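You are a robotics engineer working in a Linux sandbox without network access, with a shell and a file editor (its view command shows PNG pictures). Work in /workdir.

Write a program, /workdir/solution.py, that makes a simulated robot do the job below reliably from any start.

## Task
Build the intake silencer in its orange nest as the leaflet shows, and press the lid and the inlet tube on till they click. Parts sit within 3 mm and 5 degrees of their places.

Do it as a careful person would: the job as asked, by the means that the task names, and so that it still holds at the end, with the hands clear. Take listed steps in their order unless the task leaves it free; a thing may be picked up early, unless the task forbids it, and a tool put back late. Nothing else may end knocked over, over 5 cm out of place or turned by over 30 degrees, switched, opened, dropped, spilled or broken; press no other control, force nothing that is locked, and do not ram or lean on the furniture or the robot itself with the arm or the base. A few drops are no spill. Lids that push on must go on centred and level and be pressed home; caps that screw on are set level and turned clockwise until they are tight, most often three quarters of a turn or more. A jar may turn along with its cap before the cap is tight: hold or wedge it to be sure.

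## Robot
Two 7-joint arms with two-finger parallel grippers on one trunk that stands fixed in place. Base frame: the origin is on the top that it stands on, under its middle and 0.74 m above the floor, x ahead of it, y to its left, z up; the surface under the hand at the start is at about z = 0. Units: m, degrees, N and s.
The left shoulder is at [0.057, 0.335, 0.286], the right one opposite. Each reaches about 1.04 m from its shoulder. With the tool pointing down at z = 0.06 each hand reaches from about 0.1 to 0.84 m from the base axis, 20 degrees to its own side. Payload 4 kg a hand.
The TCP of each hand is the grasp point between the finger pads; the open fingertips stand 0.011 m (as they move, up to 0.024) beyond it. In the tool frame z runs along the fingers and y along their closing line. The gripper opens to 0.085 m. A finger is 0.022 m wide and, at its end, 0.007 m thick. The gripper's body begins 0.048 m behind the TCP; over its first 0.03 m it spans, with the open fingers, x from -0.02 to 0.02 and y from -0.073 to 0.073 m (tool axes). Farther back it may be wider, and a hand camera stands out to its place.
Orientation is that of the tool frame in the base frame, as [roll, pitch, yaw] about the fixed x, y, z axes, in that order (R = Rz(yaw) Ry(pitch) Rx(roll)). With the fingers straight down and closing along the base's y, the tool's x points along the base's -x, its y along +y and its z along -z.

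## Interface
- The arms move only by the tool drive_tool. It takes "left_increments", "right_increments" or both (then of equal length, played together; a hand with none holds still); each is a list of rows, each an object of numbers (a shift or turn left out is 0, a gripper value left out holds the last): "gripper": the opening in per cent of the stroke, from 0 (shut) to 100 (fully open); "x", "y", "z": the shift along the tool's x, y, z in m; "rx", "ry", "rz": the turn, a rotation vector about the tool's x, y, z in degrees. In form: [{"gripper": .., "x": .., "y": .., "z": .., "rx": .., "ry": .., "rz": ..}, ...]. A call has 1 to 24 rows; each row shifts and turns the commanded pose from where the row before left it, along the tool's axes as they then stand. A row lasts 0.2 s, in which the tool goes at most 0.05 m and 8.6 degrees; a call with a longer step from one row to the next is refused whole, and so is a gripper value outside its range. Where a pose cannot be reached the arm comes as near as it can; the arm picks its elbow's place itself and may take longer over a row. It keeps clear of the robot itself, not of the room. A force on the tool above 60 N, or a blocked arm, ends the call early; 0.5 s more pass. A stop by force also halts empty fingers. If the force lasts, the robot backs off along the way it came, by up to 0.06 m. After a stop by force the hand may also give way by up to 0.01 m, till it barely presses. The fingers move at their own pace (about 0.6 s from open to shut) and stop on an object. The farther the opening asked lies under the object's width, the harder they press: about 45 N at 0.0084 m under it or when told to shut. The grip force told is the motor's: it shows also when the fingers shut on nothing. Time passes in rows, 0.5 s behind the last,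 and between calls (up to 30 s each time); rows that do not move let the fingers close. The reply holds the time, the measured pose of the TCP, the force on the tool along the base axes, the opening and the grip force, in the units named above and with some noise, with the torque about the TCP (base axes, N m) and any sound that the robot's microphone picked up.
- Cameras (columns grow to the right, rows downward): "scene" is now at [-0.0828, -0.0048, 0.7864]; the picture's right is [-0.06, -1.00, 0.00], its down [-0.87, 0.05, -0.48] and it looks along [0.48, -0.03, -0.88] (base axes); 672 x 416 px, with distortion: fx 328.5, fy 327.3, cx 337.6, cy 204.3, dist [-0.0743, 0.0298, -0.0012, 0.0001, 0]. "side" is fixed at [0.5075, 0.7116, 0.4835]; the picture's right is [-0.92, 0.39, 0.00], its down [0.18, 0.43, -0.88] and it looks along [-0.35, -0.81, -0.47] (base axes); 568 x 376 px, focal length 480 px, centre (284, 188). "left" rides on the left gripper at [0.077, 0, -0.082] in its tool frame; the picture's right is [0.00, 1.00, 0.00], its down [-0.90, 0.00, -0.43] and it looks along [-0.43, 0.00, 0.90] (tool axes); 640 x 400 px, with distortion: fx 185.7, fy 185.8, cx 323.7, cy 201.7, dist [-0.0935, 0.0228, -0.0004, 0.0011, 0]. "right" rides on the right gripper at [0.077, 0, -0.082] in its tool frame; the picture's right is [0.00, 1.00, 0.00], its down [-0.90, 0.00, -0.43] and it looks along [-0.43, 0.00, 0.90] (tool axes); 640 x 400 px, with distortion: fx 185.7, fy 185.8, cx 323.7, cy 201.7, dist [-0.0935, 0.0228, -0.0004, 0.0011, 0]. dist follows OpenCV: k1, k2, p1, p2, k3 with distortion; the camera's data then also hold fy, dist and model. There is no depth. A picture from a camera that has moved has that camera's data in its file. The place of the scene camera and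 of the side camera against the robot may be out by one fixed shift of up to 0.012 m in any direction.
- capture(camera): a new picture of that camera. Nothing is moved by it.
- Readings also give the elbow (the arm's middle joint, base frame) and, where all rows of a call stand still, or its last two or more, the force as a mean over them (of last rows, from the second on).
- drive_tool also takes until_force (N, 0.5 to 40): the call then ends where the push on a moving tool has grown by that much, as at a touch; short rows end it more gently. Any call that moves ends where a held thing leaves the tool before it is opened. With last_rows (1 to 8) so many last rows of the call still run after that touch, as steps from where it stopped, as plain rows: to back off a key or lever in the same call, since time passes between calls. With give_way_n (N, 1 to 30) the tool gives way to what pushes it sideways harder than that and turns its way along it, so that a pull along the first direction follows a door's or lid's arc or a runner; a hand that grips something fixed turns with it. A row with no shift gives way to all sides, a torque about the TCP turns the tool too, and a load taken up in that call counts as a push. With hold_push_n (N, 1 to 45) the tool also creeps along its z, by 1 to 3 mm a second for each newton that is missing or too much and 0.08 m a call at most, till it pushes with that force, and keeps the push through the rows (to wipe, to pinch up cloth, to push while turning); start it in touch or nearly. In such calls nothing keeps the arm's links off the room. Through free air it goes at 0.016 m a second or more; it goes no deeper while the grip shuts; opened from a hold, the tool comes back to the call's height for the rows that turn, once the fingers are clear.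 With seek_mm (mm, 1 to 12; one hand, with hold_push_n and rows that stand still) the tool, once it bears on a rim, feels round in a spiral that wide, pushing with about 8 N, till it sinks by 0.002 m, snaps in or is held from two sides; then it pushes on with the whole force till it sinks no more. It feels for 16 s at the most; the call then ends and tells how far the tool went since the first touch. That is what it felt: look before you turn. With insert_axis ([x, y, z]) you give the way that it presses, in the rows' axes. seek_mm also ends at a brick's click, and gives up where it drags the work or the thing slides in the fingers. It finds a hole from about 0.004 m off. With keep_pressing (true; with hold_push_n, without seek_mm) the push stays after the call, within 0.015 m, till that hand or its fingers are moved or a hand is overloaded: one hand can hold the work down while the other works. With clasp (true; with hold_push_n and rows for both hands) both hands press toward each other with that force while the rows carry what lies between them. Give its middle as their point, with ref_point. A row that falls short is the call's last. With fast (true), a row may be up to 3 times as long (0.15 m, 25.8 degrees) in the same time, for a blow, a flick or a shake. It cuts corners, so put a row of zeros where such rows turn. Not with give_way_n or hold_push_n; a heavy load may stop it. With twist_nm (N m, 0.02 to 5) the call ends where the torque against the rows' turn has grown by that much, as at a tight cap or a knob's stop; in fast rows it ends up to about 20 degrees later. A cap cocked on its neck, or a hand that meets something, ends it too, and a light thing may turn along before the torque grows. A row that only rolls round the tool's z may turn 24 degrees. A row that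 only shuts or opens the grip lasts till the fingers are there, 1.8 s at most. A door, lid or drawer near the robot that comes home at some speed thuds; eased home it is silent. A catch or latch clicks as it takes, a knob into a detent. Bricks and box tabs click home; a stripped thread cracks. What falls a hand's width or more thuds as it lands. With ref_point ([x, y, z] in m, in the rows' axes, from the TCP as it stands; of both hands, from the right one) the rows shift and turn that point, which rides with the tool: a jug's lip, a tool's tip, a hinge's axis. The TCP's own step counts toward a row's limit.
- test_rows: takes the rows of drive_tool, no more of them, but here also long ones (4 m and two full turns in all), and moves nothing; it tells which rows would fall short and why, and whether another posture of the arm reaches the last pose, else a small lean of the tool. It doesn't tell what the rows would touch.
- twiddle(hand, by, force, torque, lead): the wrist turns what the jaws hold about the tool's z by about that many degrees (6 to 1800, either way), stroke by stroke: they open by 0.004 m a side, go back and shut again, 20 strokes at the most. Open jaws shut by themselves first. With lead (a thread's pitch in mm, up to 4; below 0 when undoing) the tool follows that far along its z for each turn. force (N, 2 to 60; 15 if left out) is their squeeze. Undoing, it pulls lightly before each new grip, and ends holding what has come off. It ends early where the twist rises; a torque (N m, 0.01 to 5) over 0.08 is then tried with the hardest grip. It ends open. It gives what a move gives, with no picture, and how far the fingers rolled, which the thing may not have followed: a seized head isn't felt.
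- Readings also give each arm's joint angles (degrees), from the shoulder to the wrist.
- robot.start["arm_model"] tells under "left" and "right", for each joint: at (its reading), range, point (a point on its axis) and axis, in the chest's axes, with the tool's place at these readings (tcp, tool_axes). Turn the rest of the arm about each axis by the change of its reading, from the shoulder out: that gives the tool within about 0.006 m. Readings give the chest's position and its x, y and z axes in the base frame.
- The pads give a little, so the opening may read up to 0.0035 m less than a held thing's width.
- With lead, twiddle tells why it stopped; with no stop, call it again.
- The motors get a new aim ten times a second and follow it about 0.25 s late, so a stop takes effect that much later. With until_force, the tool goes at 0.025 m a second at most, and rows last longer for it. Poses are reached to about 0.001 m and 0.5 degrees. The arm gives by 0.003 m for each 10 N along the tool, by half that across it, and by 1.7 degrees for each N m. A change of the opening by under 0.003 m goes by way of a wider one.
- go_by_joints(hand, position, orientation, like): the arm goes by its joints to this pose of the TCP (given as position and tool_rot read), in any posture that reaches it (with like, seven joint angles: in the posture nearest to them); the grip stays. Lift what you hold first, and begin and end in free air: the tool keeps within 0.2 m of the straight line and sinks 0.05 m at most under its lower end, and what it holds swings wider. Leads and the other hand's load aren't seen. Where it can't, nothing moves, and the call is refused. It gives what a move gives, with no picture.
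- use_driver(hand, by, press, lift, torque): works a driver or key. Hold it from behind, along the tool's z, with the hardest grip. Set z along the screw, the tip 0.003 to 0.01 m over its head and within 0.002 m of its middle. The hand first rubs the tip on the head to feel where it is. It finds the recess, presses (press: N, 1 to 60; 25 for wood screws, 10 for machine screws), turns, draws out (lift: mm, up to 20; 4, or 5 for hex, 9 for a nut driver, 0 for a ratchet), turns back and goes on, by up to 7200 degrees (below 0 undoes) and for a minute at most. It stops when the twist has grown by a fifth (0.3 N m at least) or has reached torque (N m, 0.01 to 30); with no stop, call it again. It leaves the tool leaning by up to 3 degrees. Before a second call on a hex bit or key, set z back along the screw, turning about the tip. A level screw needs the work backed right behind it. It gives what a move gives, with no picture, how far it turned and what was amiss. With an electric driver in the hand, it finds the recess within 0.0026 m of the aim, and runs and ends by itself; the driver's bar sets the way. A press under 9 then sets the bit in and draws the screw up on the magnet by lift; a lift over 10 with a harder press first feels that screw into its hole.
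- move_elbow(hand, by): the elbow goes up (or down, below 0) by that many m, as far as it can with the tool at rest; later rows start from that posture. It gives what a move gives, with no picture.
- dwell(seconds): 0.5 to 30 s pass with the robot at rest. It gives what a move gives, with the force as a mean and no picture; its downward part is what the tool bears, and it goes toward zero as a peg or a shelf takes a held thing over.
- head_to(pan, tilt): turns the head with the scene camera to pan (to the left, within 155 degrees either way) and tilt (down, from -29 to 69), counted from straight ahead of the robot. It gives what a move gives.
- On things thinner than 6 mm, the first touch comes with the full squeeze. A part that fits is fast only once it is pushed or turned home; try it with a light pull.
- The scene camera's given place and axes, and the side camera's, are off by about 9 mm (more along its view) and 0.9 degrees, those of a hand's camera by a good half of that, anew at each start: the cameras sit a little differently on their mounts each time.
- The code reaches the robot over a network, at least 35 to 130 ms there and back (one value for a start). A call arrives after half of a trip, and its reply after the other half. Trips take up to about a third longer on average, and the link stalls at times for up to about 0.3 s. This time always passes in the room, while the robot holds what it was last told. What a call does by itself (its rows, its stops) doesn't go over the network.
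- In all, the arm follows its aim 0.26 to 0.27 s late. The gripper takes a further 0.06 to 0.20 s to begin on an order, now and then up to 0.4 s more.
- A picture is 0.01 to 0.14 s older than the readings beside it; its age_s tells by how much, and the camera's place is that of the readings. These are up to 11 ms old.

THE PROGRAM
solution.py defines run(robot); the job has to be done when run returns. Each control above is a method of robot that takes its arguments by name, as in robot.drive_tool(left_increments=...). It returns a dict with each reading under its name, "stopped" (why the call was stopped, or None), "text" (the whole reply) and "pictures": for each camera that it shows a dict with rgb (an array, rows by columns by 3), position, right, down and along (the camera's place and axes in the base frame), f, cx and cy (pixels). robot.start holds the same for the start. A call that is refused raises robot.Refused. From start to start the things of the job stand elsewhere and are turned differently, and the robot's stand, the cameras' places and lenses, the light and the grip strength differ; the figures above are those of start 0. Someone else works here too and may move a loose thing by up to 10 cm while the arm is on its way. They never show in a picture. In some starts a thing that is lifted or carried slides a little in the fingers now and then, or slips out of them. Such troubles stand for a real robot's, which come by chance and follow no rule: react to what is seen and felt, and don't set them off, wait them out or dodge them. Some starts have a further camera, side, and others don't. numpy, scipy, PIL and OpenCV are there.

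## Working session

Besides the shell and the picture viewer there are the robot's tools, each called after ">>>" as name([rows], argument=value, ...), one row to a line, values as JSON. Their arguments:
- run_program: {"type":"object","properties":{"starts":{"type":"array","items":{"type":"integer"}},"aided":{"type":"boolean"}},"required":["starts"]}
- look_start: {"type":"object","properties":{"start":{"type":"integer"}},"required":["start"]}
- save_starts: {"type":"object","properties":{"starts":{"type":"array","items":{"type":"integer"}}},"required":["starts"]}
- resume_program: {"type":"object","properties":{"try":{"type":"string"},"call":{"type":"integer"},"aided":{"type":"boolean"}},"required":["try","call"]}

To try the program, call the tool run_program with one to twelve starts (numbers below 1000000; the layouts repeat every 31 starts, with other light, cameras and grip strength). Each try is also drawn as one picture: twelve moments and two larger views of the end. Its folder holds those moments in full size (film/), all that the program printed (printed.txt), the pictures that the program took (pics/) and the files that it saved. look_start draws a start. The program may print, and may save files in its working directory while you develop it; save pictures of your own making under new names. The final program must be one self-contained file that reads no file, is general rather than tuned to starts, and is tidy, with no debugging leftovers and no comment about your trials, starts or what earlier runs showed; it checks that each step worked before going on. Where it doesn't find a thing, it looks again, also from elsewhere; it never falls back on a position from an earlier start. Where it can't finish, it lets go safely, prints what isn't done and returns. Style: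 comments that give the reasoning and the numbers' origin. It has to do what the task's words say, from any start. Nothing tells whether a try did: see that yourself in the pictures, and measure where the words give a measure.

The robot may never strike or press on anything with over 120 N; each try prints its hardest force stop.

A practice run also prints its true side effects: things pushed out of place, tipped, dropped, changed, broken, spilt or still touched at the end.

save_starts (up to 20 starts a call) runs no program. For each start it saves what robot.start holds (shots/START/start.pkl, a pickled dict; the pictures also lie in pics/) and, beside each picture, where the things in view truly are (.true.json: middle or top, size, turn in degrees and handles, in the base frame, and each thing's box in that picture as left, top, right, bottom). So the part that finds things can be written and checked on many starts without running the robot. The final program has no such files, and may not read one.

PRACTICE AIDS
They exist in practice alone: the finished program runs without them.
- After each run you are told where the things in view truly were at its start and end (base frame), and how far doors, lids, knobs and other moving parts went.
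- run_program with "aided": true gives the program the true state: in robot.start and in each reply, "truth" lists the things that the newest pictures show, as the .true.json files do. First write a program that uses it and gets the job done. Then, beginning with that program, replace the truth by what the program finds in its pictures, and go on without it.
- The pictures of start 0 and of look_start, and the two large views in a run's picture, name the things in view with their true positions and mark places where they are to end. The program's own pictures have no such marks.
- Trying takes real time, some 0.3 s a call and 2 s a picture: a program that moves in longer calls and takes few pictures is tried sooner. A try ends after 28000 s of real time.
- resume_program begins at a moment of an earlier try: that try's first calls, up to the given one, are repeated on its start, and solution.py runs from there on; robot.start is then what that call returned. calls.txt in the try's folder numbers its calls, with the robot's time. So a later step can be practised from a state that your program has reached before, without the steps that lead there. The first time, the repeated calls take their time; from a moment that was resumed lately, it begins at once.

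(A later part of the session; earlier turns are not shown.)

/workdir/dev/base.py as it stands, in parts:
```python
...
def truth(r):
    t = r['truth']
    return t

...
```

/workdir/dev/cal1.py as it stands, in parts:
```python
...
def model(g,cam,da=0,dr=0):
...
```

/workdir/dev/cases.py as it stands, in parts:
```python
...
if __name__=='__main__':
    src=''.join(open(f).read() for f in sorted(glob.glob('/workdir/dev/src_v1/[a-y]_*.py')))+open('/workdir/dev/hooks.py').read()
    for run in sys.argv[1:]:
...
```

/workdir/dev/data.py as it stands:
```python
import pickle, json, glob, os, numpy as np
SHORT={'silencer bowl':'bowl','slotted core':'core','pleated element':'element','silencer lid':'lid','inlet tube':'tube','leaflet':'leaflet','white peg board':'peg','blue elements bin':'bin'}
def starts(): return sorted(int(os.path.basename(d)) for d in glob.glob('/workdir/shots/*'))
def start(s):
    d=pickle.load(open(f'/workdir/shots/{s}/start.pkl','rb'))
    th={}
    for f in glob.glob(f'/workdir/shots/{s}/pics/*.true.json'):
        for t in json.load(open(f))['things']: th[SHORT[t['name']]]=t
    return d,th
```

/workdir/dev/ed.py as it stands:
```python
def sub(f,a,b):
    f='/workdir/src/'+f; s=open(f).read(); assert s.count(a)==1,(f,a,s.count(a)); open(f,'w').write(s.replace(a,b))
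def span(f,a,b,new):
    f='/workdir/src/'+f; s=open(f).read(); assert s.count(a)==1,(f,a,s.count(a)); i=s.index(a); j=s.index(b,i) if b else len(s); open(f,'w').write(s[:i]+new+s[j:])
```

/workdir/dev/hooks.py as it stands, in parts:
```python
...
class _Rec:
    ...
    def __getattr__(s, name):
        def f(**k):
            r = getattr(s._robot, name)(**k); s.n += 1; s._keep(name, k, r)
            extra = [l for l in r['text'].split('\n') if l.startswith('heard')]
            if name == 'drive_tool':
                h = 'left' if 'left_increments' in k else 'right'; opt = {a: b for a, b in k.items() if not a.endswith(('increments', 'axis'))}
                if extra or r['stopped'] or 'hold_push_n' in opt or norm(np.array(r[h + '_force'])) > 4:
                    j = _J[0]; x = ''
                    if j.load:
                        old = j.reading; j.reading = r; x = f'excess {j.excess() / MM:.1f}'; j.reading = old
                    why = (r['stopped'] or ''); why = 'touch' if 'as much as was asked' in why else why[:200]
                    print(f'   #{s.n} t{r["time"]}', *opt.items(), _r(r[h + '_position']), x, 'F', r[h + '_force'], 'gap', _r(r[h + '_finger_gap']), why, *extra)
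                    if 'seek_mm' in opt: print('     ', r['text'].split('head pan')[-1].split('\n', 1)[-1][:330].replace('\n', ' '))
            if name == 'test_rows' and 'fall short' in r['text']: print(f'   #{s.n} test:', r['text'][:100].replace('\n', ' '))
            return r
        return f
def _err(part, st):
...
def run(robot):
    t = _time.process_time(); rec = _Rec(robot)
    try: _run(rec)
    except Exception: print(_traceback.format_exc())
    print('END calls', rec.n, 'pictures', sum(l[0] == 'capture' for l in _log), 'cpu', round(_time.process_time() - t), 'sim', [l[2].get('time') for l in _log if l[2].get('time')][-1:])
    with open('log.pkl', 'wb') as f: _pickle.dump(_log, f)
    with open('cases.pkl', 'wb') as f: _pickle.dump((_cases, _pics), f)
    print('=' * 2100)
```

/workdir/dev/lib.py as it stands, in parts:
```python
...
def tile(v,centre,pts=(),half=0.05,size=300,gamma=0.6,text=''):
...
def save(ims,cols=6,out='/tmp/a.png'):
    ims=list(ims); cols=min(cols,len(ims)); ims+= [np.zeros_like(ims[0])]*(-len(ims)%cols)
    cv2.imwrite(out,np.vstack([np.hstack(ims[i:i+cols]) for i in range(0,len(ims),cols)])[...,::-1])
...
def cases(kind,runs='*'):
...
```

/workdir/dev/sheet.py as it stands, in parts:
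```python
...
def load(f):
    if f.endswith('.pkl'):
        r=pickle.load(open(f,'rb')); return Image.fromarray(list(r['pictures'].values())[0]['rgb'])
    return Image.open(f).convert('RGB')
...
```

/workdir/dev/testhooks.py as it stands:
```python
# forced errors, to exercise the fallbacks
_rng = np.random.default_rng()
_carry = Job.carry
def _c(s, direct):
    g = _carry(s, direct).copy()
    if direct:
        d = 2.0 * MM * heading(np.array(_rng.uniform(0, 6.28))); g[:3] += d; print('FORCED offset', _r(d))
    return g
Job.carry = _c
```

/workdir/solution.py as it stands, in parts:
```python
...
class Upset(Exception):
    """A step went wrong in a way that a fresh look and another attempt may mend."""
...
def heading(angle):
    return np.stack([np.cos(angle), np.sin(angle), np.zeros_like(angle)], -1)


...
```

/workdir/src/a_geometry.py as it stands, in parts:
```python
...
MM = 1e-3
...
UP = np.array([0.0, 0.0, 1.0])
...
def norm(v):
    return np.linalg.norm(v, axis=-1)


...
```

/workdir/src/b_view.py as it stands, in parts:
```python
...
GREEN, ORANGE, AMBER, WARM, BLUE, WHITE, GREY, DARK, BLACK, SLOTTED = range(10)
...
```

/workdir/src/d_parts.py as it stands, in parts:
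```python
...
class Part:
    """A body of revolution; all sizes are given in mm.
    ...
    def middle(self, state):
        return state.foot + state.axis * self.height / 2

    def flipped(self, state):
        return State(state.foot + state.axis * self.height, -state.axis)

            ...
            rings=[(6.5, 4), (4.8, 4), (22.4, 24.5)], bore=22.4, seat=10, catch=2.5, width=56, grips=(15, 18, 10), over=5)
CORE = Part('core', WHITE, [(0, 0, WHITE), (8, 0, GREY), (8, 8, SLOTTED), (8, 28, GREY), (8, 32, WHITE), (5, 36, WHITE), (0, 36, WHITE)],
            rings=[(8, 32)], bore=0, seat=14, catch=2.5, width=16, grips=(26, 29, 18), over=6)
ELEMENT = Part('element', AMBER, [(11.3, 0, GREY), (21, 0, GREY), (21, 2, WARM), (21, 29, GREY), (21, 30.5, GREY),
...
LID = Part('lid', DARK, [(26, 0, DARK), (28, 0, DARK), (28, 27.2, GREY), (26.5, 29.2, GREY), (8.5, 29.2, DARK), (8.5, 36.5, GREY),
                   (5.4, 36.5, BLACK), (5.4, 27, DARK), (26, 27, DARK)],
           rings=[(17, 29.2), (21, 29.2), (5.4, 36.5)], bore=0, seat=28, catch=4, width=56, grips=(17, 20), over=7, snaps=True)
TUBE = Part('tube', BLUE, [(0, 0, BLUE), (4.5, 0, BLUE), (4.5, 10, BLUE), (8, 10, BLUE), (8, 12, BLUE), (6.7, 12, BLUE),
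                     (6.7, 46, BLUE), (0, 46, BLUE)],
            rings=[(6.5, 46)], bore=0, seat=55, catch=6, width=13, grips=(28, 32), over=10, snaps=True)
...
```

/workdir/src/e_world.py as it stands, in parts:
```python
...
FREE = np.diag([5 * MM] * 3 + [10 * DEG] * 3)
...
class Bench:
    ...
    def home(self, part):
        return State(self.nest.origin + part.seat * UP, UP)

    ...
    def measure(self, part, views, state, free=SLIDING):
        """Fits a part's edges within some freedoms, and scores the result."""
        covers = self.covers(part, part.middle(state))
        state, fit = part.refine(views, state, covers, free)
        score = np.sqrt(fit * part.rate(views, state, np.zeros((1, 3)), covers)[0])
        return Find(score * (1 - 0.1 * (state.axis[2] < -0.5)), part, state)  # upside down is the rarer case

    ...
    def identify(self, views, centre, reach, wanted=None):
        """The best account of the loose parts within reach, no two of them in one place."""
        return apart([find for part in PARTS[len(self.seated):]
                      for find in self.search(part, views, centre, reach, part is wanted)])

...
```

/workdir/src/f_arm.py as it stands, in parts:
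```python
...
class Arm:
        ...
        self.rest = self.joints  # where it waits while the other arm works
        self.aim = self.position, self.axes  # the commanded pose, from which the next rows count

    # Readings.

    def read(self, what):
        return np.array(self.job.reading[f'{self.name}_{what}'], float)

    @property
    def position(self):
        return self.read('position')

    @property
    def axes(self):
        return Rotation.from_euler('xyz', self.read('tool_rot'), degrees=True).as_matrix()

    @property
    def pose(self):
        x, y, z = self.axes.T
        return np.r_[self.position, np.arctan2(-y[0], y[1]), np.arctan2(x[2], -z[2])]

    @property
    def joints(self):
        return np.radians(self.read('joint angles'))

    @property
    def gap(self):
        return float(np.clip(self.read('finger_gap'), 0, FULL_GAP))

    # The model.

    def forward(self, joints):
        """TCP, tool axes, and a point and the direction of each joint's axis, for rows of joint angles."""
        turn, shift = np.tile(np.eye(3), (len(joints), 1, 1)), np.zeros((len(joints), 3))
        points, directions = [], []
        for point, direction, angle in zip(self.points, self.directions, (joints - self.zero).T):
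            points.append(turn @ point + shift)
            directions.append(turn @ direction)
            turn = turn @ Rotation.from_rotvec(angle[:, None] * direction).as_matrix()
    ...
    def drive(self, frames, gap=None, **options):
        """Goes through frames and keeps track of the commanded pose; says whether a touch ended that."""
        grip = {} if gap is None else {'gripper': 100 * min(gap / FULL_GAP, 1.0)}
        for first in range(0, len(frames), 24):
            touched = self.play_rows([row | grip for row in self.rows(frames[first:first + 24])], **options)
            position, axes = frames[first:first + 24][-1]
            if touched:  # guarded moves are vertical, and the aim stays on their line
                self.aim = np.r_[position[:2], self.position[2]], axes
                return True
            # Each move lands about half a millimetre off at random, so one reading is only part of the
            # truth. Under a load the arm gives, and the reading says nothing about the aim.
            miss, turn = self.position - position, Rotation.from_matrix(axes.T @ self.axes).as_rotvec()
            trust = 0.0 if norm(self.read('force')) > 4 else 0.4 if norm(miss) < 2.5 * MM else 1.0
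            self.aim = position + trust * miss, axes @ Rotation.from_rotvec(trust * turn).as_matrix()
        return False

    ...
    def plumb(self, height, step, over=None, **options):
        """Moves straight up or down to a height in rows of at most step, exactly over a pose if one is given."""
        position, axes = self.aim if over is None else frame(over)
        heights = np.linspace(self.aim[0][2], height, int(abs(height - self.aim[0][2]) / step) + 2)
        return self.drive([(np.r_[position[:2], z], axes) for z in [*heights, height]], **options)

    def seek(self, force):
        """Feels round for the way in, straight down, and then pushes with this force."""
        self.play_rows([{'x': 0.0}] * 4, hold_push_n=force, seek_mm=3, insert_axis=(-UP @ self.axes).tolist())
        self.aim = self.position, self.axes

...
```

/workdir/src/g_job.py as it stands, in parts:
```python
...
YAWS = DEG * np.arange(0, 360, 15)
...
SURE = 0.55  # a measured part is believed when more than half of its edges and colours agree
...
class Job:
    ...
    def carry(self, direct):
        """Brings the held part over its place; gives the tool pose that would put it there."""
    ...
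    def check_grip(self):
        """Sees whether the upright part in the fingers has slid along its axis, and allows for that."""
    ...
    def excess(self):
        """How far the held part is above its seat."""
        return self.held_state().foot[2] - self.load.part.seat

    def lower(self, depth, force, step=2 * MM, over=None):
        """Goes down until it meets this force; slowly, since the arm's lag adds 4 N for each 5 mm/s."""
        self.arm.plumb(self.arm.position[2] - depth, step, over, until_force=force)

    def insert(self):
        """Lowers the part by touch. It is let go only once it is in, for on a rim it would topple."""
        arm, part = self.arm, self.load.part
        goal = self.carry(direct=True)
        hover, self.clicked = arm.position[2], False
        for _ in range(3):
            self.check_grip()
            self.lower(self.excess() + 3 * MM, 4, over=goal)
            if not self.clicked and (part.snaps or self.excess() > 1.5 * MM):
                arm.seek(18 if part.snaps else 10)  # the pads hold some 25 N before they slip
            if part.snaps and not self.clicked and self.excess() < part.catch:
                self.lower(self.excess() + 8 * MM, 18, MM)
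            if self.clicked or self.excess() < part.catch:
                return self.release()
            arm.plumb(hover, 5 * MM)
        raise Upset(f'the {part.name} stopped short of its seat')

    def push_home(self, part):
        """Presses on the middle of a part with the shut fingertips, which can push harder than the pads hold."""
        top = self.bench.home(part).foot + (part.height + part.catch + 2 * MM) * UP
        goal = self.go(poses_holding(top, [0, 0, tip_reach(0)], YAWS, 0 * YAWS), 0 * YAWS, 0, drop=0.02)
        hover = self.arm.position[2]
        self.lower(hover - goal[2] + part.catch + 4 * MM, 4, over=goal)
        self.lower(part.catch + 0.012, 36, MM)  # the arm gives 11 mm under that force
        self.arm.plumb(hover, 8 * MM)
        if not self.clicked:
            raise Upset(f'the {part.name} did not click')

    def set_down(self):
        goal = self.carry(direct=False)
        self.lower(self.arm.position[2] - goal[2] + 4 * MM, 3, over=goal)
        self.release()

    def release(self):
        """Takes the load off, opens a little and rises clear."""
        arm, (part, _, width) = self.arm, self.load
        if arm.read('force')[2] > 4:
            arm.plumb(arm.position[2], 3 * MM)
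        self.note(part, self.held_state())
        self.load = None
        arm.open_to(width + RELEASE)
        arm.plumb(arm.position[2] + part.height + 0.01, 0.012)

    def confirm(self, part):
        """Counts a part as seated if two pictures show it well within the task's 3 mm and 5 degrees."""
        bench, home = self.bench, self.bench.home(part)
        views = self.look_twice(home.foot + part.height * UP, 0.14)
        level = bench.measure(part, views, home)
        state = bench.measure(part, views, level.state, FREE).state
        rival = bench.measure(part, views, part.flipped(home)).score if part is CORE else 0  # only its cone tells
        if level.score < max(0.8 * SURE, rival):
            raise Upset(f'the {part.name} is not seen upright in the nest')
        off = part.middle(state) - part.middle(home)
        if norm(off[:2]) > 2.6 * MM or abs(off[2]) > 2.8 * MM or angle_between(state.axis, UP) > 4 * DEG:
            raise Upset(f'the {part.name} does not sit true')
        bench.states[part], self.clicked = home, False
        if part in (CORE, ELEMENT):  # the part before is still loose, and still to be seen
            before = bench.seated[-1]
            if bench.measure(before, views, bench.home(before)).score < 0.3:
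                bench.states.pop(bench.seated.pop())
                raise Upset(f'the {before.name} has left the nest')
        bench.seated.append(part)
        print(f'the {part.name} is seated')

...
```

```bash
cd /workdir; cut -c1-260 runs/012_start0/printed.txt | grep -v '^====' ; for s in 4 9 17; do echo; grep -E '^   #|trouble|FORCED|^      |grip' runs/012_start$s/printed.txt | cut -c1-230; done
```

```text
#7 head core at [316.0, 137.0, 18.0] tilt 0 err [22.0, 8.0, 0.0] t0 s0.84; lid at [262.0, -151.0, 18.0] tilt 0 err [24.0, 9.0, -0.8] t0 s0.80; tube at [162.0, -171.0, 23.0] tilt 0 err [25.0, 7.0, 0.0] t0 s0.80; element at [328.0, 205.0, 15.0] tilt 0 err [22.0,
#20 identify None [270.0, 49.0, 0.0] | core at [295.0, 128.0, 18.0] tilt 0 err [0.5, -0.6, 0.0] t0 s0.82; bowl at [364.0, -23.0, 12.0] tilt 0 err [0.1, -0.7, -0.7] t0 s0.81
#20 calibrated left [1.1, 2.4, 8.5] [-0.48, 0.79, 0.24] nest [270.37, 49.29] -0.1 board [320.9, -138.0]
#35 identify None [270.0, 50.0, 0.0] | core at [293.0, 129.0, 18.0] tilt 0 err [-0.7, 0.1, 0.0] t0 s0.86; bowl at [364.0, -22.0, 12.0] tilt 0 err [0.3, 0.2, -0.7] t0 s0.79
#35 calibrated right [0.8, -1.6, 16.6] [-0.44, -0.2, -0.08] nest [269.76, 49.98] 0.3 board [320.9, -138.0]
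#42 identify bowl [364.0, -22.0, 12.0] | bowl at [364.0, -22.0, 12.0] tilt 0 err [-0.1, 0.2, -0.7] t0 s0.86
#43 PICK right bowl at [364.0, -22.0, 12.0] tilt 0 err [-0.1, 0.2, -0.7] t0 yaw/lean [-75.0, 0.0] direct 20.0
#45 hover s0.81 [-0.1, -0.3, 0.0]
FORCED offset [2.0, -0.0, 0.0]
#50 grip bowl gap 55.8 slide 0.0 true [0.3, -0.3, 0.3] 0
   #51 t91.7 ('until_force', 4) [270.8, 50.6, 40.3] excess 0.2 F [-2.7, -0.1, 2.0] gap 55.8 touch
#59 confirm flat bowl at [270.0, 50.0, 22.0] tilt 0 err [-0.6, 0.1, -0.8] t0 off home [0.6, 0.1, 0.0] s0.83
#59 confirm free bowl at [270.0, 50.0, 22.0] tilt 1 err [-0.6, 0.1, -0.7] t0 off home [0.7, 0.1, 0.0] s0.82
the bowl is seated
#66 identify core [293.0, 129.0, 18.0] | core at [294.0, 129.0, 18.0] tilt 0 err [-0.2, -0.2, 0.0] t0 s0.85; element at [306.0, 197.0, 15.0] tilt 0 err [-0.4, -0.3, -0.8] t0 s0.78; lid at [273.0, 62.0, 32.0] tilt 0 err [34.7, 222.3, 13.3] t0 s0.43
#67 PICK right core at [294.0, 129.0, 18.0] tilt 0 err [-0.2, -0.2, 0.0] t0 yaw/lean [-45.0, 0.0] direct 20.0
#69 hover s0.90 [0.1, 0.1, 0.0]
FORCED offset [-1.5, -1.3, 0.0]
#74 grip core gap 15.9 slide 0.0 true [0.3, -0.0, 0.2] 2
   #75 t125.3 ('until_force', 4) [269.1, 48.3, 59.1] excess 0.0 F [0.4, 0.2, 0.1] gap 15.9 touch
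#83 confirm flat core at [268.0, 49.0, 32.0] tilt 0 err [-0.6, 0.2, 0.0] t0 off home [-1.3, -0.8, 0.0] s0.83
#83 confirm free core at [269.0, 50.0, 34.0] tilt 0 err [-0.5, 0.8, 1.7] t0 off home [-1.3, -0.2, 1.7] s0.89
#83 confirm flat core at [268.0, 50.0, 32.0] tilt 180 err [-0.5, 1.0, 0.0] t0 off home [-1.3, 0.0, 0.0] s0.74
#83 confirm flat bowl at [269.0, 50.0, 22.0] tilt 0 err [-0.2, -0.0, -0.8] t0 off home [-0.9, -0.0, 0.0] s0.60
the core is seated
#90 identify element [306.0, 197.0, 15.0] | element at [306.0, 197.0, 15.0] tilt 0 err [-0.2, -0.4, -0.8] t0 s0.83
#91 PICK right element at [306.0, 197.0, 15.0] tilt 0 err [-0.2, -0.4, -0.8] t0 yaw/lean [-135.0, 0.0] direct 20.0
#93 hover s0.83 [-0.3, -0.3, 0.0]
FORCED offset [-0.8, -1.8, 0.0]
#98 grip element gap 41.7 slide 0.0 true [-0.4, -0.0, 0.7] 0
   #100 t160.4 ('until_force', 4) [269.3, 48.7, 61.0] excess 3.1 F [0.0, -0.5, -0.5] gap 41.7 touch
   #101 t177.8 ('hold_push_n', 10) ('seek_mm', 3) [270.4, 50.9, 58.0] excess 0.1 F [-2.2, 0.1, 8.4] gap 41.7 
      , tilt: [-3.5, 61.1]
   #102 t179.0 [270.4, 50.9, 58.0] excess 0.1 F [-2.0, 0.1, 8.2] gap 41.7 
#110 confirm flat element at [269.0, 50.0, 29.0] tilt 0 err [-0.8, 0.1, -0.8] t0 off home [-0.6, 0.2, 0.0] s0.69
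#110 confirm free element at [269.0, 50.0, 30.0] tilt 1 err [-0.7, 0.1, -0.1] t0 off home [-0.4, 0.1, 0.6] s0.70
#110 confirm flat core at [270.0, 50.0, 32.0] tilt 0 err [-0.3, -0.2, 0.0] t0 off home [-0.1, -0.2, 0.0] s0.75
the element is seated
#119 identify lid [238.0, -159.0, 18.0] | lid at [238.0, -160.0, 18.0] tilt 0 err [0.2, -0.3, -0.8] t0 s0.78; tube at [135.0, -177.0, 23.0] tilt 0 err [-1.7, 0.6, 0.0] t0 s0.59
#120 PICK left lid at [238.0, -160.0, 18.0] tilt 0 err [0.2, -0.3, -0.8] t0 yaw/lean [60.0, 0.0] direct 20.0
#122 hover s0.84 [0.1, -0.4, 0.0]
FORCED offset [-1.7, 1.1, 0.0]
#127 grip lid gap 55.6 slide 0.0 true [0.4, -0.2, -0.3] 0
   #128 t220.1 ('until_force', 4) [269.6, 50.1, 59.0] excess 1.4 F [0.6, 0.0, 0.3] gap 55.6 touch
   #129 t230.8 ('hold_push_n', 18) ('seek_mm', 3) [268.7, 49.2, 57.7] excess 0.1 F [0.7, 1.2, 0.5] gap 55.6 stopped in row 4 (left hand): it sank and bears again, or is held from two sides; the commanded pose is now the measured one heard: snap
      heard: snap stopped in row 4 (left hand): it sank and bears again, or is held from two sides; the commanded pose is now the measured one
#137 confirm flat lid at [270.0, 49.0, 46.0] tilt 0 err [0.8, -0.6, -0.8] t0 off home [-0.6, 0.1, 0.0] s0.75
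#137 confirm free lid at [270.0, 50.0, 46.0] tilt 1 err [0.9, -0.5, -1.3] t0 off home [-0.5, 0.2, -0.6] s0.76
the lid is seated
#144 identify tube [135.0, -177.0, 23.0] | tube at [137.0, -178.0, 23.0] tilt 0 err [0.1, -0.2, 0.0] t0 s0.86
#145 PICK left tube at [137.0, -178.0, 23.0] tilt 0 err [0.1, -0.2, 0.0] t0 yaw/lean [15.0, 0.0] direct 20.0
#147 hover s0.85 [0.0, -0.2, 0.0]
FORCED offset [-2.0, -0.3, 0.0]
#152 grip tube gap 13.3 slide 0.0 true [-0.0, -0.6, 0.1] 0
   #153 t265.1 ('until_force', 4) [269.2, 50.1, 107.2] excess 8.0 F [0.4, 1.5, 0.0] gap 13.3 touch
   #154 t267.2 ('hold_push_n', 18) ('seek_mm', 3) [269.4, 50.6, 99.4] excess 0.2 F [-1.0, 0.1, 2.2] gap 13.3 stopped in row 4 (left hand): it sank and bears again, or is held from two sides; the commanded pose is now the measured one heard: snap
      heard: snap stopped in row 4 (left hand): it sank and bears again, or is held from two sides; the commanded pose is now the measured one
#162 confirm flat tube at [270.0, 49.0, 78.0] tilt 0 err [0.8, -0.9, 0.0] t0 off home [-0.6, -0.2, 0.0] s0.90
#162 confirm free tube at [270.0, 49.0, 78.0] tilt 0 err [0.8, -1.0, 0.1] t0 off home [-0.6, -0.2, 0.1] s0.90
the tube is seated
the silencer is built
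END calls 164 pictures 39 cpu 38 sim [280.0]

FORCED offset [-2.0, -0.3, 0.0]
#49 grip bowl gap 55.9 slide 0.0 true [0.4, -0.3, 0.2] 0
   #50 t89.1 ('until_force', 4) [269.4, 49.9, 39.7] excess -0.0 F [0.9, -0.3, 0.7] gap 55.9 touch
FORCED offset [1.8, 0.8, 0.0]
#73 grip core gap 16.3 slide 0.0 true [-0.4, 0.2, 0.7] 3
   #74 t121.3 ('until_force', 4) [272.5, 49.5, 63.3] excess 3.7 F [-0.3, 0.3, -0.4] gap 16.3 touch
   #75 t138.9 ('hold_push_n', 10) ('seek_mm', 3) [269.7, 53.7, 58.7] excess -0.9 F [1.0, -2.0, 7.4] gap 15.7 
      , tilt: [29.8, 59.7]
   #76 t140.1 [269.7, 53.7, 58.7] excess -0.9 F [0.7, -2.3, 6.6] gap 15.7 
trouble: the core is not seen upright in the nest
FORCED offset [1.5, -1.3, 0.0]
#100 grip core gap 15.5 slide 0.0 true [-0.6, -2.2, -1.4] 9
   #101 t177.5 ('until_force', 4) [273.2, 47.6, 66.4] excess 6.9 F [-0.4, 0.2, 1.5] gap 15.5 touch
   #102 t194.7 ('hold_push_n', 10) ('seek_mm', 3) [268.5, 51.3, 61.0] excess 1.5 F [8.0, 0.9, 5.6] gap 15.5 
      , tilt: [29.8, 59.7]
   #103 t195.8 [268.3, 51.5, 61.0] excess 1.5 F [6.9, 2.2, 6.0] gap 15.5 
FORCED offset [-1.6, -1.2, 0.0]
#126 grip element gap 42.1 slide 0.0 true [0.6, -0.3, 1.2] 0
   #128 t231.4 ('until_force', 4) [269.4, 49.0, 61.8] excess 2.6 F [0.5, -0.8, -0.2] gap 42.1 touch
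   #129 t239.4 ('hold_push_n', 10) ('seek_mm', 3) [271.1, 52.5, 59.1] excess -0.1 F [-0.1, -0.2, 1.2] gap 42.1 stopped in row 4 (left hand): it sank and bears again, or is held from two sides; the commanded pose is now the measure
      stopped in row 4 (left hand): it sank and bears again, or is held from two sides; the commanded pose is now the measured one
FORCED offset [0.7, 1.9, 0.0]
#152 grip lid gap 55.7 slide 0.0 true [0.0, -0.4, 0.1] 0
   #153 t274.1 ('until_force', 4) [272.7, 51.2, 64.5] excess 6.4 F [-0.2, -0.4, 0.3] gap 55.7 touch
   #154 t276.5 ('hold_push_n', 18) ('seek_mm', 3) [271.3, 50.9, 58.0] excess -0.1 F [-0.3, 0.0, 0.4] gap 55.7 stopped in row 4 (left hand): it sank and bears again, or is held from two sides; the commanded pose is now the measured
      heard: snap stopped in row 4 (left hand): it sank and bears again, or is held from two sides; the commanded pose is now the measured one
FORCED offset [-1.9, -0.7, 0.0]
#177 grip tube gap 12.8 slide 0.0 true [-0.4, -1.1, 0.2] 1
   #178 t308.6 ('until_force', 4) [270.1, 49.9, 106.2] excess 8.4 F [0.1, -0.9, -0.8] gap 12.8 touch
   #179 t311.1 ('hold_push_n', 18) ('seek_mm', 3) [270.0, 50.3, 98.2] excess 0.4 F [0.4, 0.0, -0.5] gap 12.8 stopped in row 4 (left hand): it sank and bears again, or is held from two sides; the commanded pose is now the measured 
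      heard: snap stopped in row 4 (left hand): it sank and bears again, or is held from two sides; the commanded pose is now the measured one

FORCED offset [1.4, -1.4, 0.0]
#51 grip bowl gap 55.8 slide 0.0 true [-0.2, 0.5, -0.2] 0
   #52 t96.3 ('until_force', 4) [319.5, 50.0, 40.3] excess 0.2 F [0.5, 0.5, 0.1] gap 55.8 touch
FORCED offset [1.6, -1.2, 0.0]
#75 grip core gap 16.2 slide 0.0 true [0.3, -1.0, 0.2] 2
   #76 t129.7 ('until_force', 4) [321.4, 47.7, 63.4] excess 4.8 F [0.3, 0.6, 0.8] gap 16.2 touch
   #77 t146.9 ('hold_push_n', 10) ('seek_mm', 3) [320.8, 50.9, 57.7] excess -0.9 F [-2.5, 0.0, 8.5] gap 15.7 
      , tilt: [-0.1, 61.7]
   #78 t148.1 [321.0, 50.7, 57.7] excess -0.9 F [-3.3, 0.8, 7.9] gap 15.7 
FORCED offset [1.8, 0.9, 0.0]
#101 grip element gap 41.6 slide 0.0 true [-0.3, -0.4, 0.9] 0
   #103 t184.4 ('until_force', 4) [321.1, 51.5, 61.6] excess 3.0 F [0.0, 0.2, -0.3] gap 41.6 touch
   #104 t195.1 ('hold_push_n', 10) ('seek_mm', 3) [319.8, 47.6, 58.6] excess 0.0 F [-0.4, -1.0, 1.3] gap 41.6 stopped in row 4 (right hand): it sank and bears again, or is held from two sides; the commanded pose is now the measure
      stopped in row 4 (right hand): it sank and bears again, or is held from two sides; the commanded pose is now the measured one
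FORCED offset [1.6, -1.2, 0.0]
#129 grip lid gap 55.8 slide 0.0 true [-0.3, 0.0, -0.2] 0
   #130 t236.2 ('until_force', 4) [321.2, 48.4, 63.7] excess 5.4 F [-0.5, 1.3, -0.6] gap 55.8 touch
   #131 t245.1 ('hold_push_n', 18) ('seek_mm', 3) [319.4, 49.7, 58.2] excess -0.1 F [0.9, 0.3, 0.5] gap 55.8 stopped in row 4 (left hand): it sank and bears again, or is held from two sides; the commanded pose is now the measured 
      heard: snap stopped in row 4 (left hand): it sank and bears again, or is held from two sides; the commanded pose is now the measured one
FORCED offset [1.6, 1.1, 0.0]
#154 grip tube gap 13.1 slide 0.0 true [-0.2, 0.0, 0.5] 1
   #155 t278.2 ('until_force', 4) [322.3, 49.0, 108.8] excess 7.6 F [0.4, -0.1, -0.6] gap 12.7 touch
   #156 t280.3 ('hold_push_n', 18) ('seek_mm', 3) [322.2, 48.6, 101.1] excess -0.1 F [-1.0, 0.3, 0.9] gap 12.7 stopped in row 4 (left hand): it sank and bears again, or is held from two sides; the commanded pose is now the measure
      heard: snap stopped in row 4 (left hand): it sank and bears again, or is held from two sides; the commanded pose is now the measured one

FORCED offset [1.6, 1.2, 0.0]
#51 grip bowl gap 56.0 slide 0.0 true [-0.2, 0.1, 0.3] 0
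   #52 t100.5 ('until_force', 4) [221.6, 101.1, 45.7] excess 6.0 F [0.2, 0.3, 0.1] gap 56.0 touch
   #53 t114.1 ('hold_push_n', 10) ('seek_mm', 3) [220.9, 101.4, 38.3] excess -1.4 F [0.5, -0.2, 1.1] gap 56.0 stopped in row 4 (right hand): it sank and bears again, or is held from two sides; the commanded pose is now the measure
      stopped in row 4 (right hand): it sank and bears again, or is held from two sides; the commanded pose is now the measured one
FORCED offset [0.4, -2.0, 0.0]
#76 grip core gap 15.9 slide 0.0 true [0.1, 0.4, -0.2] 1
   #77 t152.2 ('until_force', 4) [220.9, 98.4, 64.3] excess 5.0 F [-0.3, 0.4, 0.8] gap 15.9 touch
   #78 t169.4 ('hold_push_n', 10) ('seek_mm', 3) [220.9, 100.2, 57.6] excess -1.7 F [0.9, 0.4, 7.4] gap 15.7 
      , tilt: [37.7, 68.1]
   #79 t170.7 [220.9, 100.1, 57.6] excess -1.7 F [0.4, 1.6, 6.8] gap 15.7 
FORCED offset [-1.4, -1.4, 0.0]
#104 grip element gap 41.5 slide 0.0 true [0.4, -0.1, 1.1] 0
   #106 t214.1 ('until_force', 4) [218.8, 98.5, 61.6] excess 3.5 F [-0.2, 0.8, -0.2] gap 41.5 touch
   #107 t221.8 ('hold_push_n', 10) ('seek_mm', 3) [219.3, 102.5, 57.8] excess -0.3 F [0.1, -1.2, 0.4] gap 41.5 stopped in row 4 (left hand): it sank and bears again, or is held from two sides; the commanded pose is now the measure
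      stopped in row 4 (left hand): it sank and bears again, or is held from two sides; the commanded pose is now the measured one
FORCED offset [-1.0, -1.7, 0.0]
#130 grip lid gap 56.0 slide 0.0 true [-0.3, -0.1, 0.5] 0
   #131 t261.1 ('until_force', 4) [218.9, 98.7, 59.9] excess 1.3 F [-0.4, 0.6, 0.1] gap 56.0 touch
   #132 t270.3 ('hold_push_n', 18) ('seek_mm', 3) [219.3, 100.2, 58.2] excess -0.4 F [-0.6, 0.1, -1.6] gap 56.0 stopped in row 4 (left hand): it sank and bears again, or is held from two sides; the commanded pose is now the measur
      heard: snap stopped in row 4 (left hand): it sank and bears again, or is held from two sides; the commanded pose is now the measured one
FORCED offset [-1.6, 1.2, 0.0]
#156 grip tube gap 13.3 slide 0.0 true [0.5, 0.0, -0.4] 1
   #157 t311.1 ('until_force', 4) [219.2, 100.1, 98.8] excess 0.4 F [0.4, -0.4, -0.1] gap 13.3 touch heard: snap
```

```bash
cd /workdir; grep -n -E 'core' runs/012_start4/printed.txt | cut -c1-200 | sed -n 3,30p; for s in 9 17; do grep -E 'confirm.*core' runs/012_start$s/printed.txt | cut -c1-200; done; cd dev; cat > /tmp/tc.py <<'E'
exec(open('/workdir/dev/lib.py').read())
ims=[]
for run in ('011_start23','011_start26'):
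  for c,b,vs in cases('close',run):
    t=c['truth']['core']
    if t['tilt']>30 and norm(np.array(t['centre'])-c['centre'])<.03:
        for v in vs: ims.append(tile(v,np.array(t['centre']),half=.028,size=300,gamma=1,text=c['tag']))
ims=ims[:8]
for run in ('012_start0','012_start4'):
  for kind in ('hover','grip','confirm'):
    for c,b,vs in cases(kind,run):
      if c['part']=='core':
        for v in vs: ims.append(tile(v,np.array(c['truth']['core']['centre'])+.008*UP,half=.028,size=300,gamma=1,text=kind+c['tag']))
save(ims[:24],6)
E
OMP_NUM_THREADS=1 python3 /tmp/tc.py
```

```text
16:#66 PICK left core at [119.0, -85.0, 18.0] tilt 0 err [1.3, -0.1, 0.0] t0 yaw/lean [75.0, 0.0] direct 20.0
19:#73 grip core gap 16.3 slide 0.0 true [-0.4, 0.2, 0.7] 3
24:#84 confirm flat core at [270.0, 50.0, 32.0] tilt 0 err [0.0, -1.9, -1.0] t9 off home [-0.8, 0.2, 0.0] s0.51
25:#84 confirm free core at [271.0, 52.0, 34.0] tilt 8 err [0.6, -0.4, 1.5] t9 off home [-0.3, 1.7, 2.5] s0.90
26:#84 confirm flat core at [270.0, 49.0, 32.0] tilt 180 err [0.0, -2.8, -1.0] t9 off home [-0.9, -0.8, 0.0] s0.56
27:trouble: the core is not seen upright in the nest
28:#92 identify core [270.0, 54.0, 31.0] | core at [271.0, 53.0, 34.0] tilt 2 err [1.0, 1.3, 1.0] t9 s0.67
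29:#93 PICK left core at [271.0, 53.0, 34.0] tilt 2 err [1.0, 1.3, 1.0] t9 yaw/lean [75.0, 0.0] direct 20.0
32:#100 grip core gap 15.5 slide 0.0 true [-0.6, -2.2, -1.4] 9
37:#111 confirm flat core at [270.0, 50.0, 32.0] tilt 0 err [0.6, 0.7, 0.0] t0 off home [-1.3, -0.2, 0.0] s0.74
38:#111 confirm free core at [270.0, 49.0, 34.0] tilt 1 err [1.1, 0.2, 2.1] t0 off home [-0.8, -0.7, 2.1] s0.87
39:#111 confirm flat core at [270.0, 49.0, 32.0] tilt 180 err [1.1, -0.2, 0.0] t0 off home [-0.8, -1.1, 0.0] s0.70
41:the core is seated
52:#137 confirm flat core at [271.0, 50.0, 32.0] tilt 0 err [0.5, 0.5, 0.0] t0 off home [-0.3, 0.5, 0.0] s0.67
#86 confirm flat core at [319.0, 49.0, 32.0] tilt 0 err [-1.3, 0.1, 0.0] t0 off home [-0.7, -0.9, 0.0] s0.79
#86 confirm free core at [319.0, 50.0, 34.0] tilt 1 err [-0.9, 0.9, 2.1] t0 off home [-0.2, -0.1, 2.1] s0.79
#86 confirm flat core at [319.0, 50.0, 32.0] tilt 180 err [-0.5, 1.3, 0.0] t0 off home [0.1, 0.3, 0.0] s0.70
#112 confirm flat core at [319.0, 49.0, 32.0] tilt 0 err [-0.5, -0.1, 0.0] t0 off home [0.1, -1.1, 0.0] s0.74
#87 confirm flat core at [221.0, 100.0, 32.0] tilt 0 err [-0.1, -0.3, 0.0] t0 off home [0.6, -0.6, 0.0] s0.70
#87 confirm free core at [221.0, 101.0, 35.0] tilt 0 err [0.5, 0.8, 2.6] t0 off home [1.1, 0.5, 2.6] s0.77
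#87 confirm flat core at [222.0, 101.0, 32.0] tilt 180 err [0.7, 0.9, 0.0] t0 off home [1.4, 0.7, 0.0] s0.69
#115 confirm flat core at [220.0, 101.0, 32.0] tilt 0 err [-0.2, 0.2, 0.0] t0 off home [0.1, 1.1, 0.0] s0.72
```

View /tmp/a.png

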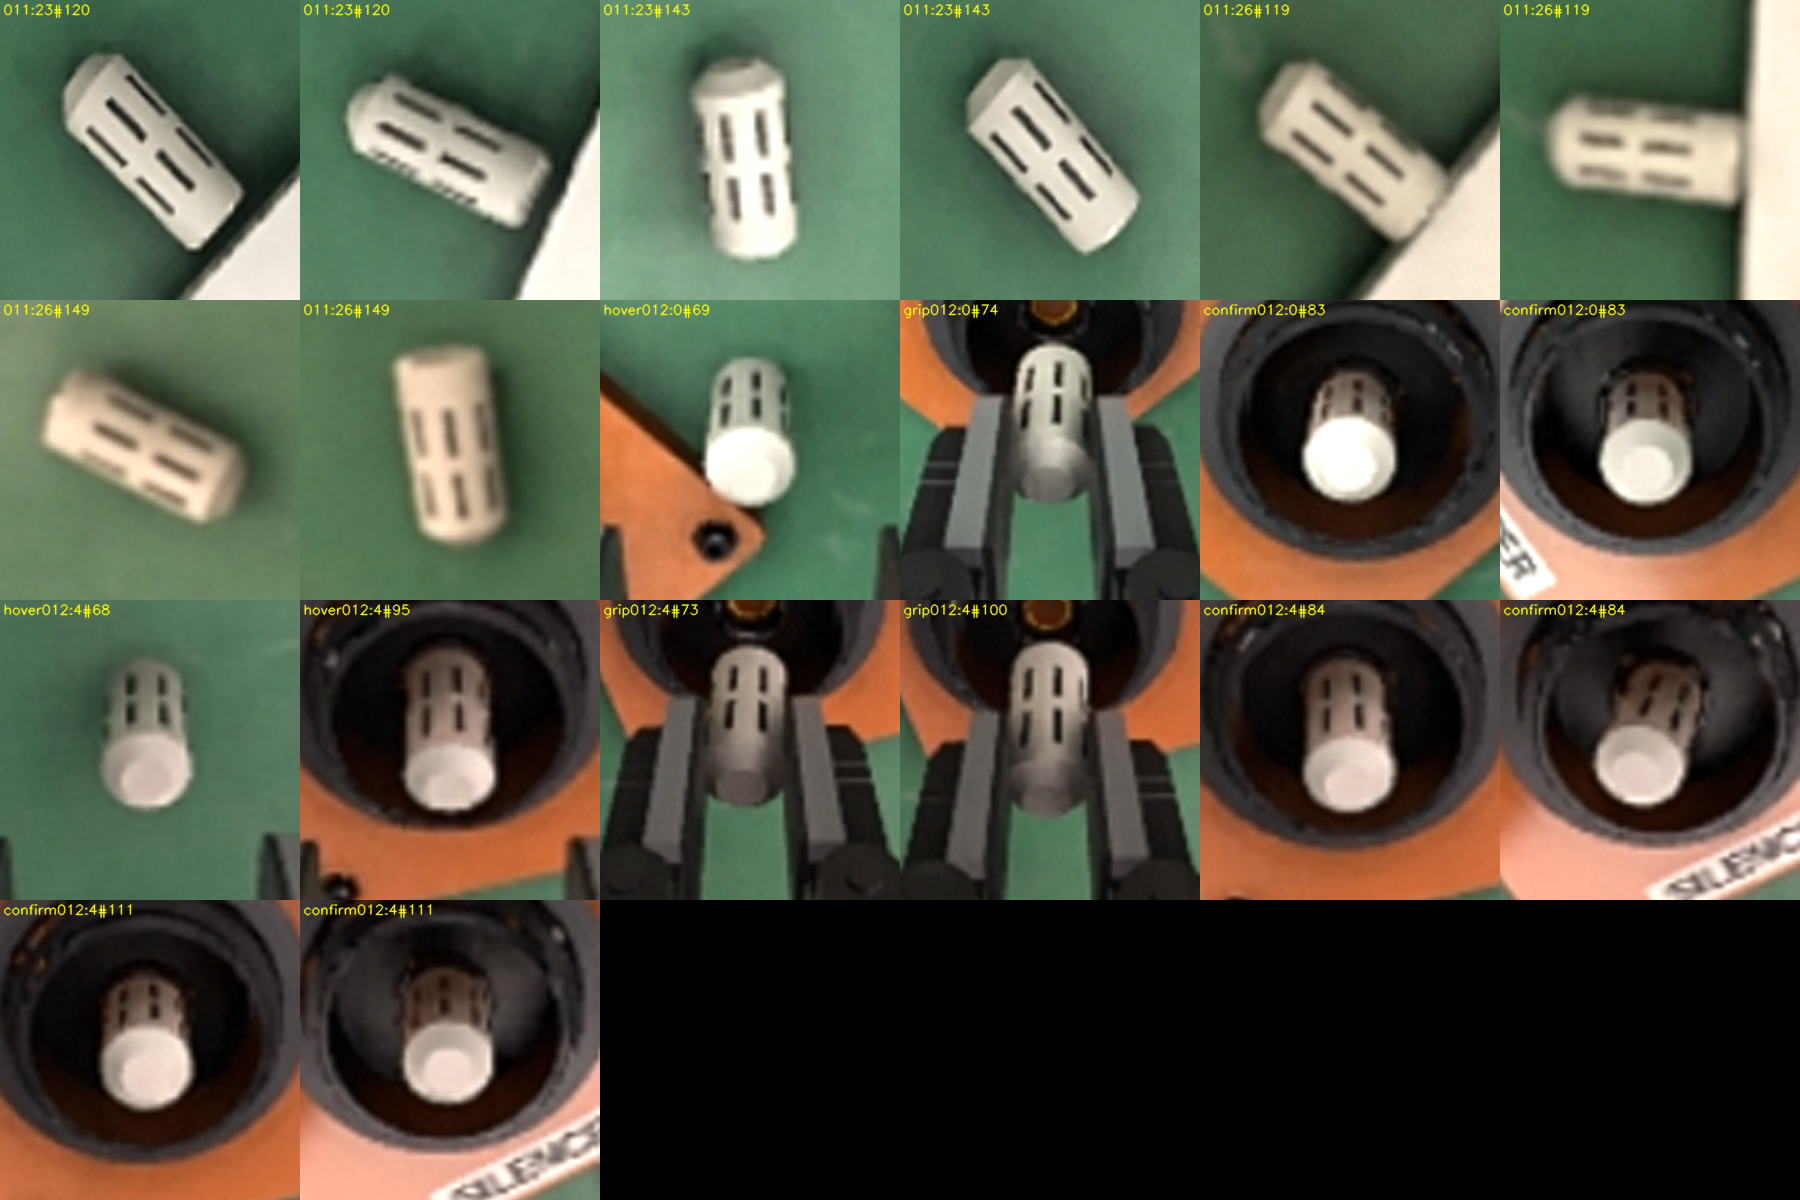

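```bash
cd /workdir/dev; cat > /tmp/tc2.py <<'E'
exec(open('/workdir/dev/lib.py').read())
np.set_printoptions(precision=2,suppress=True,linewidth=200)
L=[];S=[];C=[]
for c,b,vs in cases('close','01*'):
    t=c['truth']['core']; p=np.array(t['centre'])
    if 'core' in c['seated'] or norm(p-c['centre'])>.03 or len(vs)!=2: continue
    f=b.identify(vs,c['centre'],.05,CORE).get(CORE)
    if f and f.score>.5:
        if t['tilt']>30: L.append((c,b,vs,f.state))
        elif t['tilt']<2 and len(S)<10 and (not S or S[-1][0]['run']!=c['run']): S.append((c,b,vs,f.state))
for c,b,vs in cases('confirm','01*'):
    if c['part']=='core' and c['truth']['core']['tilt']<2: C.append((c,b,vs,b.home(CORE)))
pickle.dump([[(c['tag'],st.foot,st.axis) for c,b,vs,st in X] for X in (L,S,C)],open('/tmp/corecases.pkl','wb'))
def mkcore(sh=32,rt=5,H=36,ch=0,lo=8,hi=28,rings=None,R=8):
    prof=[(0,0,WHITE),(R-ch,0,GREY)]+[(R,ch,GREY)]*(ch>0)+[(R,lo,SLOTTED),(R,hi,GREY),(R,sh,WHITE),(rt,H,WHITE),(0,H,WHITE)]
    return Part('core',WHITE,prof,rings or [(R,sh)],0,14,2.5,16,(26,),6)
def ev(P,tag):
    out=[]
    for X in (L,S,C):
        r=[]
        for c,b,vs,st in X:
            b.states.pop(CORE,None)
            a=b.measure(P,vs,st); f=b.measure(P,vs,P.flipped(st)); fr=b.measure(P,vs,a.state,FREE)
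            r.append([a.score,f.score/(0.9 if f.state.axis[2]<-.5 else 1),fr.score,(P.middle(fr.state)-P.middle(a.state))[2]/MM])
        r=np.array(r); out.append(f'{r[:,0].mean():.3f} margin {np.sort(r[:,0]-r[:,1])[[0,len(r)//2]]} free {r[:,2].mean():.2f} dz {r[:,3].mean():.1f}')
    print(f'{tag:22s}',' | '.join(out),flush=True)
print(len(L),len(S),len(C),[(c['tag'],np.round(st.axis,1)) for c,b,vs,st in L])
ev(mkcore(),'now')
for k in (dict(sh=33),dict(sh=33,rt=4.5),dict(sh=33,H=37),dict(sh=33.5,H=37,rt=4.5),dict(sh=33,ch=1),dict(sh=33,lo=10,hi=30),dict(sh=33,rings=[(8,33),(4.5,36)],rt=4.5),dict(sh=33,rings=[(8,33),(4,36)],rt=4)):
    ev(mkcore(**k),str(k).replace("'",'').replace(' ',''))
E
OMP_NUM_THREADS=1 python3 /tmp/tc2.py
```

```text
6 9 7 [('011:23#120', array([0.9, 0.5, 0. ])), ('011:23#143', array([ 1., -0.,  0.])), ('011:24#149', array([0.6, 0.8, 0. ])), ('011:24#178', array([0.3, 1. , 0. ])), ('011:26#119', array([ 1. , -0.1,  0. ])), ('011:26#149', array([ 0.9, -0.5,  0. ]))]
now                    0.686 margin [0.12 0.19] free 0.69 dz 0.6 | 0.813 margin [0.06 0.11] free 0.84 dz 0.6 | 0.735 margin [-0.07  0.01] free 0.80 dz 1.9
{sh:33}                0.692 margin [0.07 0.18] free 0.70 dz -0.2 | 0.807 margin [0.02 0.09] free 0.83 dz -0.3 | 0.791 margin [-0.07  0.06] free 0.81 dz 0.9
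{sh:33,rt:4.5}         0.702 margin [0.06 0.17] free 0.71 dz -0.2 | 0.807 margin [0.02 0.09] free 0.83 dz -0.3 | 0.792 margin [-0.07  0.06] free 0.81 dz 0.9
{sh:33,H:37}           0.636 margin [0.09 0.14] free 0.66 dz 0.4 | 0.806 margin [0.03 0.14] free 0.83 dz -0.3 | 0.795 margin [-0.03  0.08] free 0.81 dz 0.9
{sh:33.5,H:37,rt:4.5}  0.634 margin [0.08 0.12] free 0.65 dz -0.1 | 0.789 margin [0.04 0.09] free 0.82 dz -0.8 | 0.798 margin [0.01 0.06] free 0.81 dz 0.4
{sh:33,ch:1}           0.706 margin [0.09 0.19] free 0.71 dz 0.0 | 0.818 margin [0.04 0.08] free 0.84 dz -0.4 | 0.797 margin [-0.06  0.  ] free 0.81 dz 0.9
{sh:33,lo:10,hi:30}    0.689 margin [0.07 0.17] free 0.70 dz -0.2 | 0.806 margin [0.02 0.09] free 0.83 dz -0.3 | 0.787 margin [-0.06  0.04] free 0.80 dz 0.9
{sh:33,rings:[(8,33),(4.5,36)],rt:4.5} 0.707 margin [0.09 0.17] free 0.72 dz -0.2 | 0.778 margin [0.   0.06] free 0.80 dz -0.3 | 0.779 margin [-0.07  0.03] free 0.79 dz 0.7
{sh:33,rings:[(8,33),(4,36)],rt:4} 0.704 margin [0.08 0.18] free 0.72 dz -0.0 | 0.760 margin [-0.03  0.05] free 0.78 dz -0.4 | 0.759 margin [-0.06  0.  ] free 0.78 dz 0.9
```

```bash
cd /workdir/dev && cat > /tmp/e6.py <<'E'
import sys; sys.path.insert(0,'/workdir/dev')
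from ed import *
span('d_parts.py',"CORE = Part(","bore=0, seat=14","""CORE = Part('core', WHITE, [(0, 0, WHITE), (7, 0, GREY), (8, 1, GREY), (8, 8, SLOTTED), (8, 28, GREY), (8, 33, WHITE),
                            (5, 36, WHITE), (0, 36, WHITE)],
            rings=[(8, 33)], """)
span('g_job.py','        rival = bench.measure',"            raise Upset(f'the {part.name} is not seen","        if level.score < 0.8 * SURE:\n")
sub('g_job.py','is not seen upright in the nest','is not seen in the nest')
span('g_job.py','    def insert(self):','    def push_home','''    def insert(self):
        """Lowers the part by touch. It is let go only once it is in, for on a rim it would topple."""
        arm, part = self.arm, self.load.part
        goal = self.carry(direct=True)
        hover, self.clicked = arm.position[2], False
        for radius in (1.4 * MM, 2.6 * MM):  # the parts have about 1 mm of play
            self.check_grip()
            self.lower(self.excess() + 3 * MM, 4, over=goal)
            if part.snaps:
                self.press_in()
            else:
                self.feel_round(goal, radius)
            if self.clicked or self.excess() < part.catch:
                return self.release()
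            arm.plumb(hover, 5 * MM)
        raise Upset(f'the {part.name} stopped short of its seat')

    def feel_round(self, goal, radius):
        """Tries six places round the goal, lifting in between: dragged over a rim, the core would tip in the pads."""
        for nudge in radius * heading(YAWS[::4]):
            if self.excess() < self.load.part.catch:
                return
            self.arm.plumb(self.arm.position[2] + 3 * MM, 3 * MM)
            self.lower(self.excess() + 3 * MM, 4, over=goal + np.r_[nudge, 0, 0])

    def press_in(self):
        """Finds the catch and presses with 18 N; the pads hold some 25 N before they slip."""
        if not self.clicked:
            self.arm.seek(18)
        if not self.clicked and self.excess() < self.load.part.catch:
            self.lower(self.excess() + 8 * MM, 18, MM)

''')
sub('g_job.py','''        if arm.read('force')[2] > 4:
            arm.plumb(arm.position[2], 3 * MM)
''','''        if norm(arm.give) > 0:
            arm.drive([(arm.position, arm.aim[1])] * 2)
''')
sub('f_arm.py','''    # The model.
''','''    @property
    def give(self):
        """How far a load pushes the tool off its commanded place: 0.3 mm a newton along it, half that across."""
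        force = self.read('force')
        return self.axes @ ([0.15 * MM, 0.15 * MM, 0.3 * MM] * (force @ self.axes)) * (norm(force) > 4)  # less is noise

    # The model.
''')
span('f_arm.py','            # Each move lands about','            self.aim = position + trust','''            # Each move lands about half a millimetre off at random, so one reading is only part of the truth.
            miss, turn = self.position - self.give - position, Rotation.from_matrix(axes.T @ self.axes).as_rotvec()
            trust = 0.4 if norm(miss) < 2.5 * MM else 1.0
''')
sub('f_arm.py','''insert_axis=(-UP @ self.axes).tolist())
        self.aim = self.position, self.axes''','''insert_axis=(-UP @ self.axes).tolist())
        self.aim = self.position - self.give, self.axes''')
s=open('/workdir/dev/hooks.py').read()
s=s.replace("""                    if 'seek_mm' in opt: print('     ', r['text'].split('head pan')[-1].split('\\n', 1)[-1][:330].replace('\\n', ' '))\n""","").replace("why[:200]","why.split(':', 1)[-1].split(';')[0][:90]").replace("print('=' * 2100)","print(' ' * 2100 + '.')")
open('/workdir/dev/hooks.py','w').write(s)
E
python3 /tmp/e6.py; ./build.sh; cat >> testhooks.py <<'E'
_press = Job.press_in
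def _p(s):
    if s.load.part is LID and s.excess() < s.load.part.catch: print('FORCED no press'); return
    if s.load.part is TUBE and s.excess() < 9 * MM and not s.clicked: print('FORCED no press'); TUBE.catch = 9 * MM; return
    _press(s)
Job.press_in = _p
E
cat testhooks.py >> ../solution.py
```

```text
1693 solution.py
```

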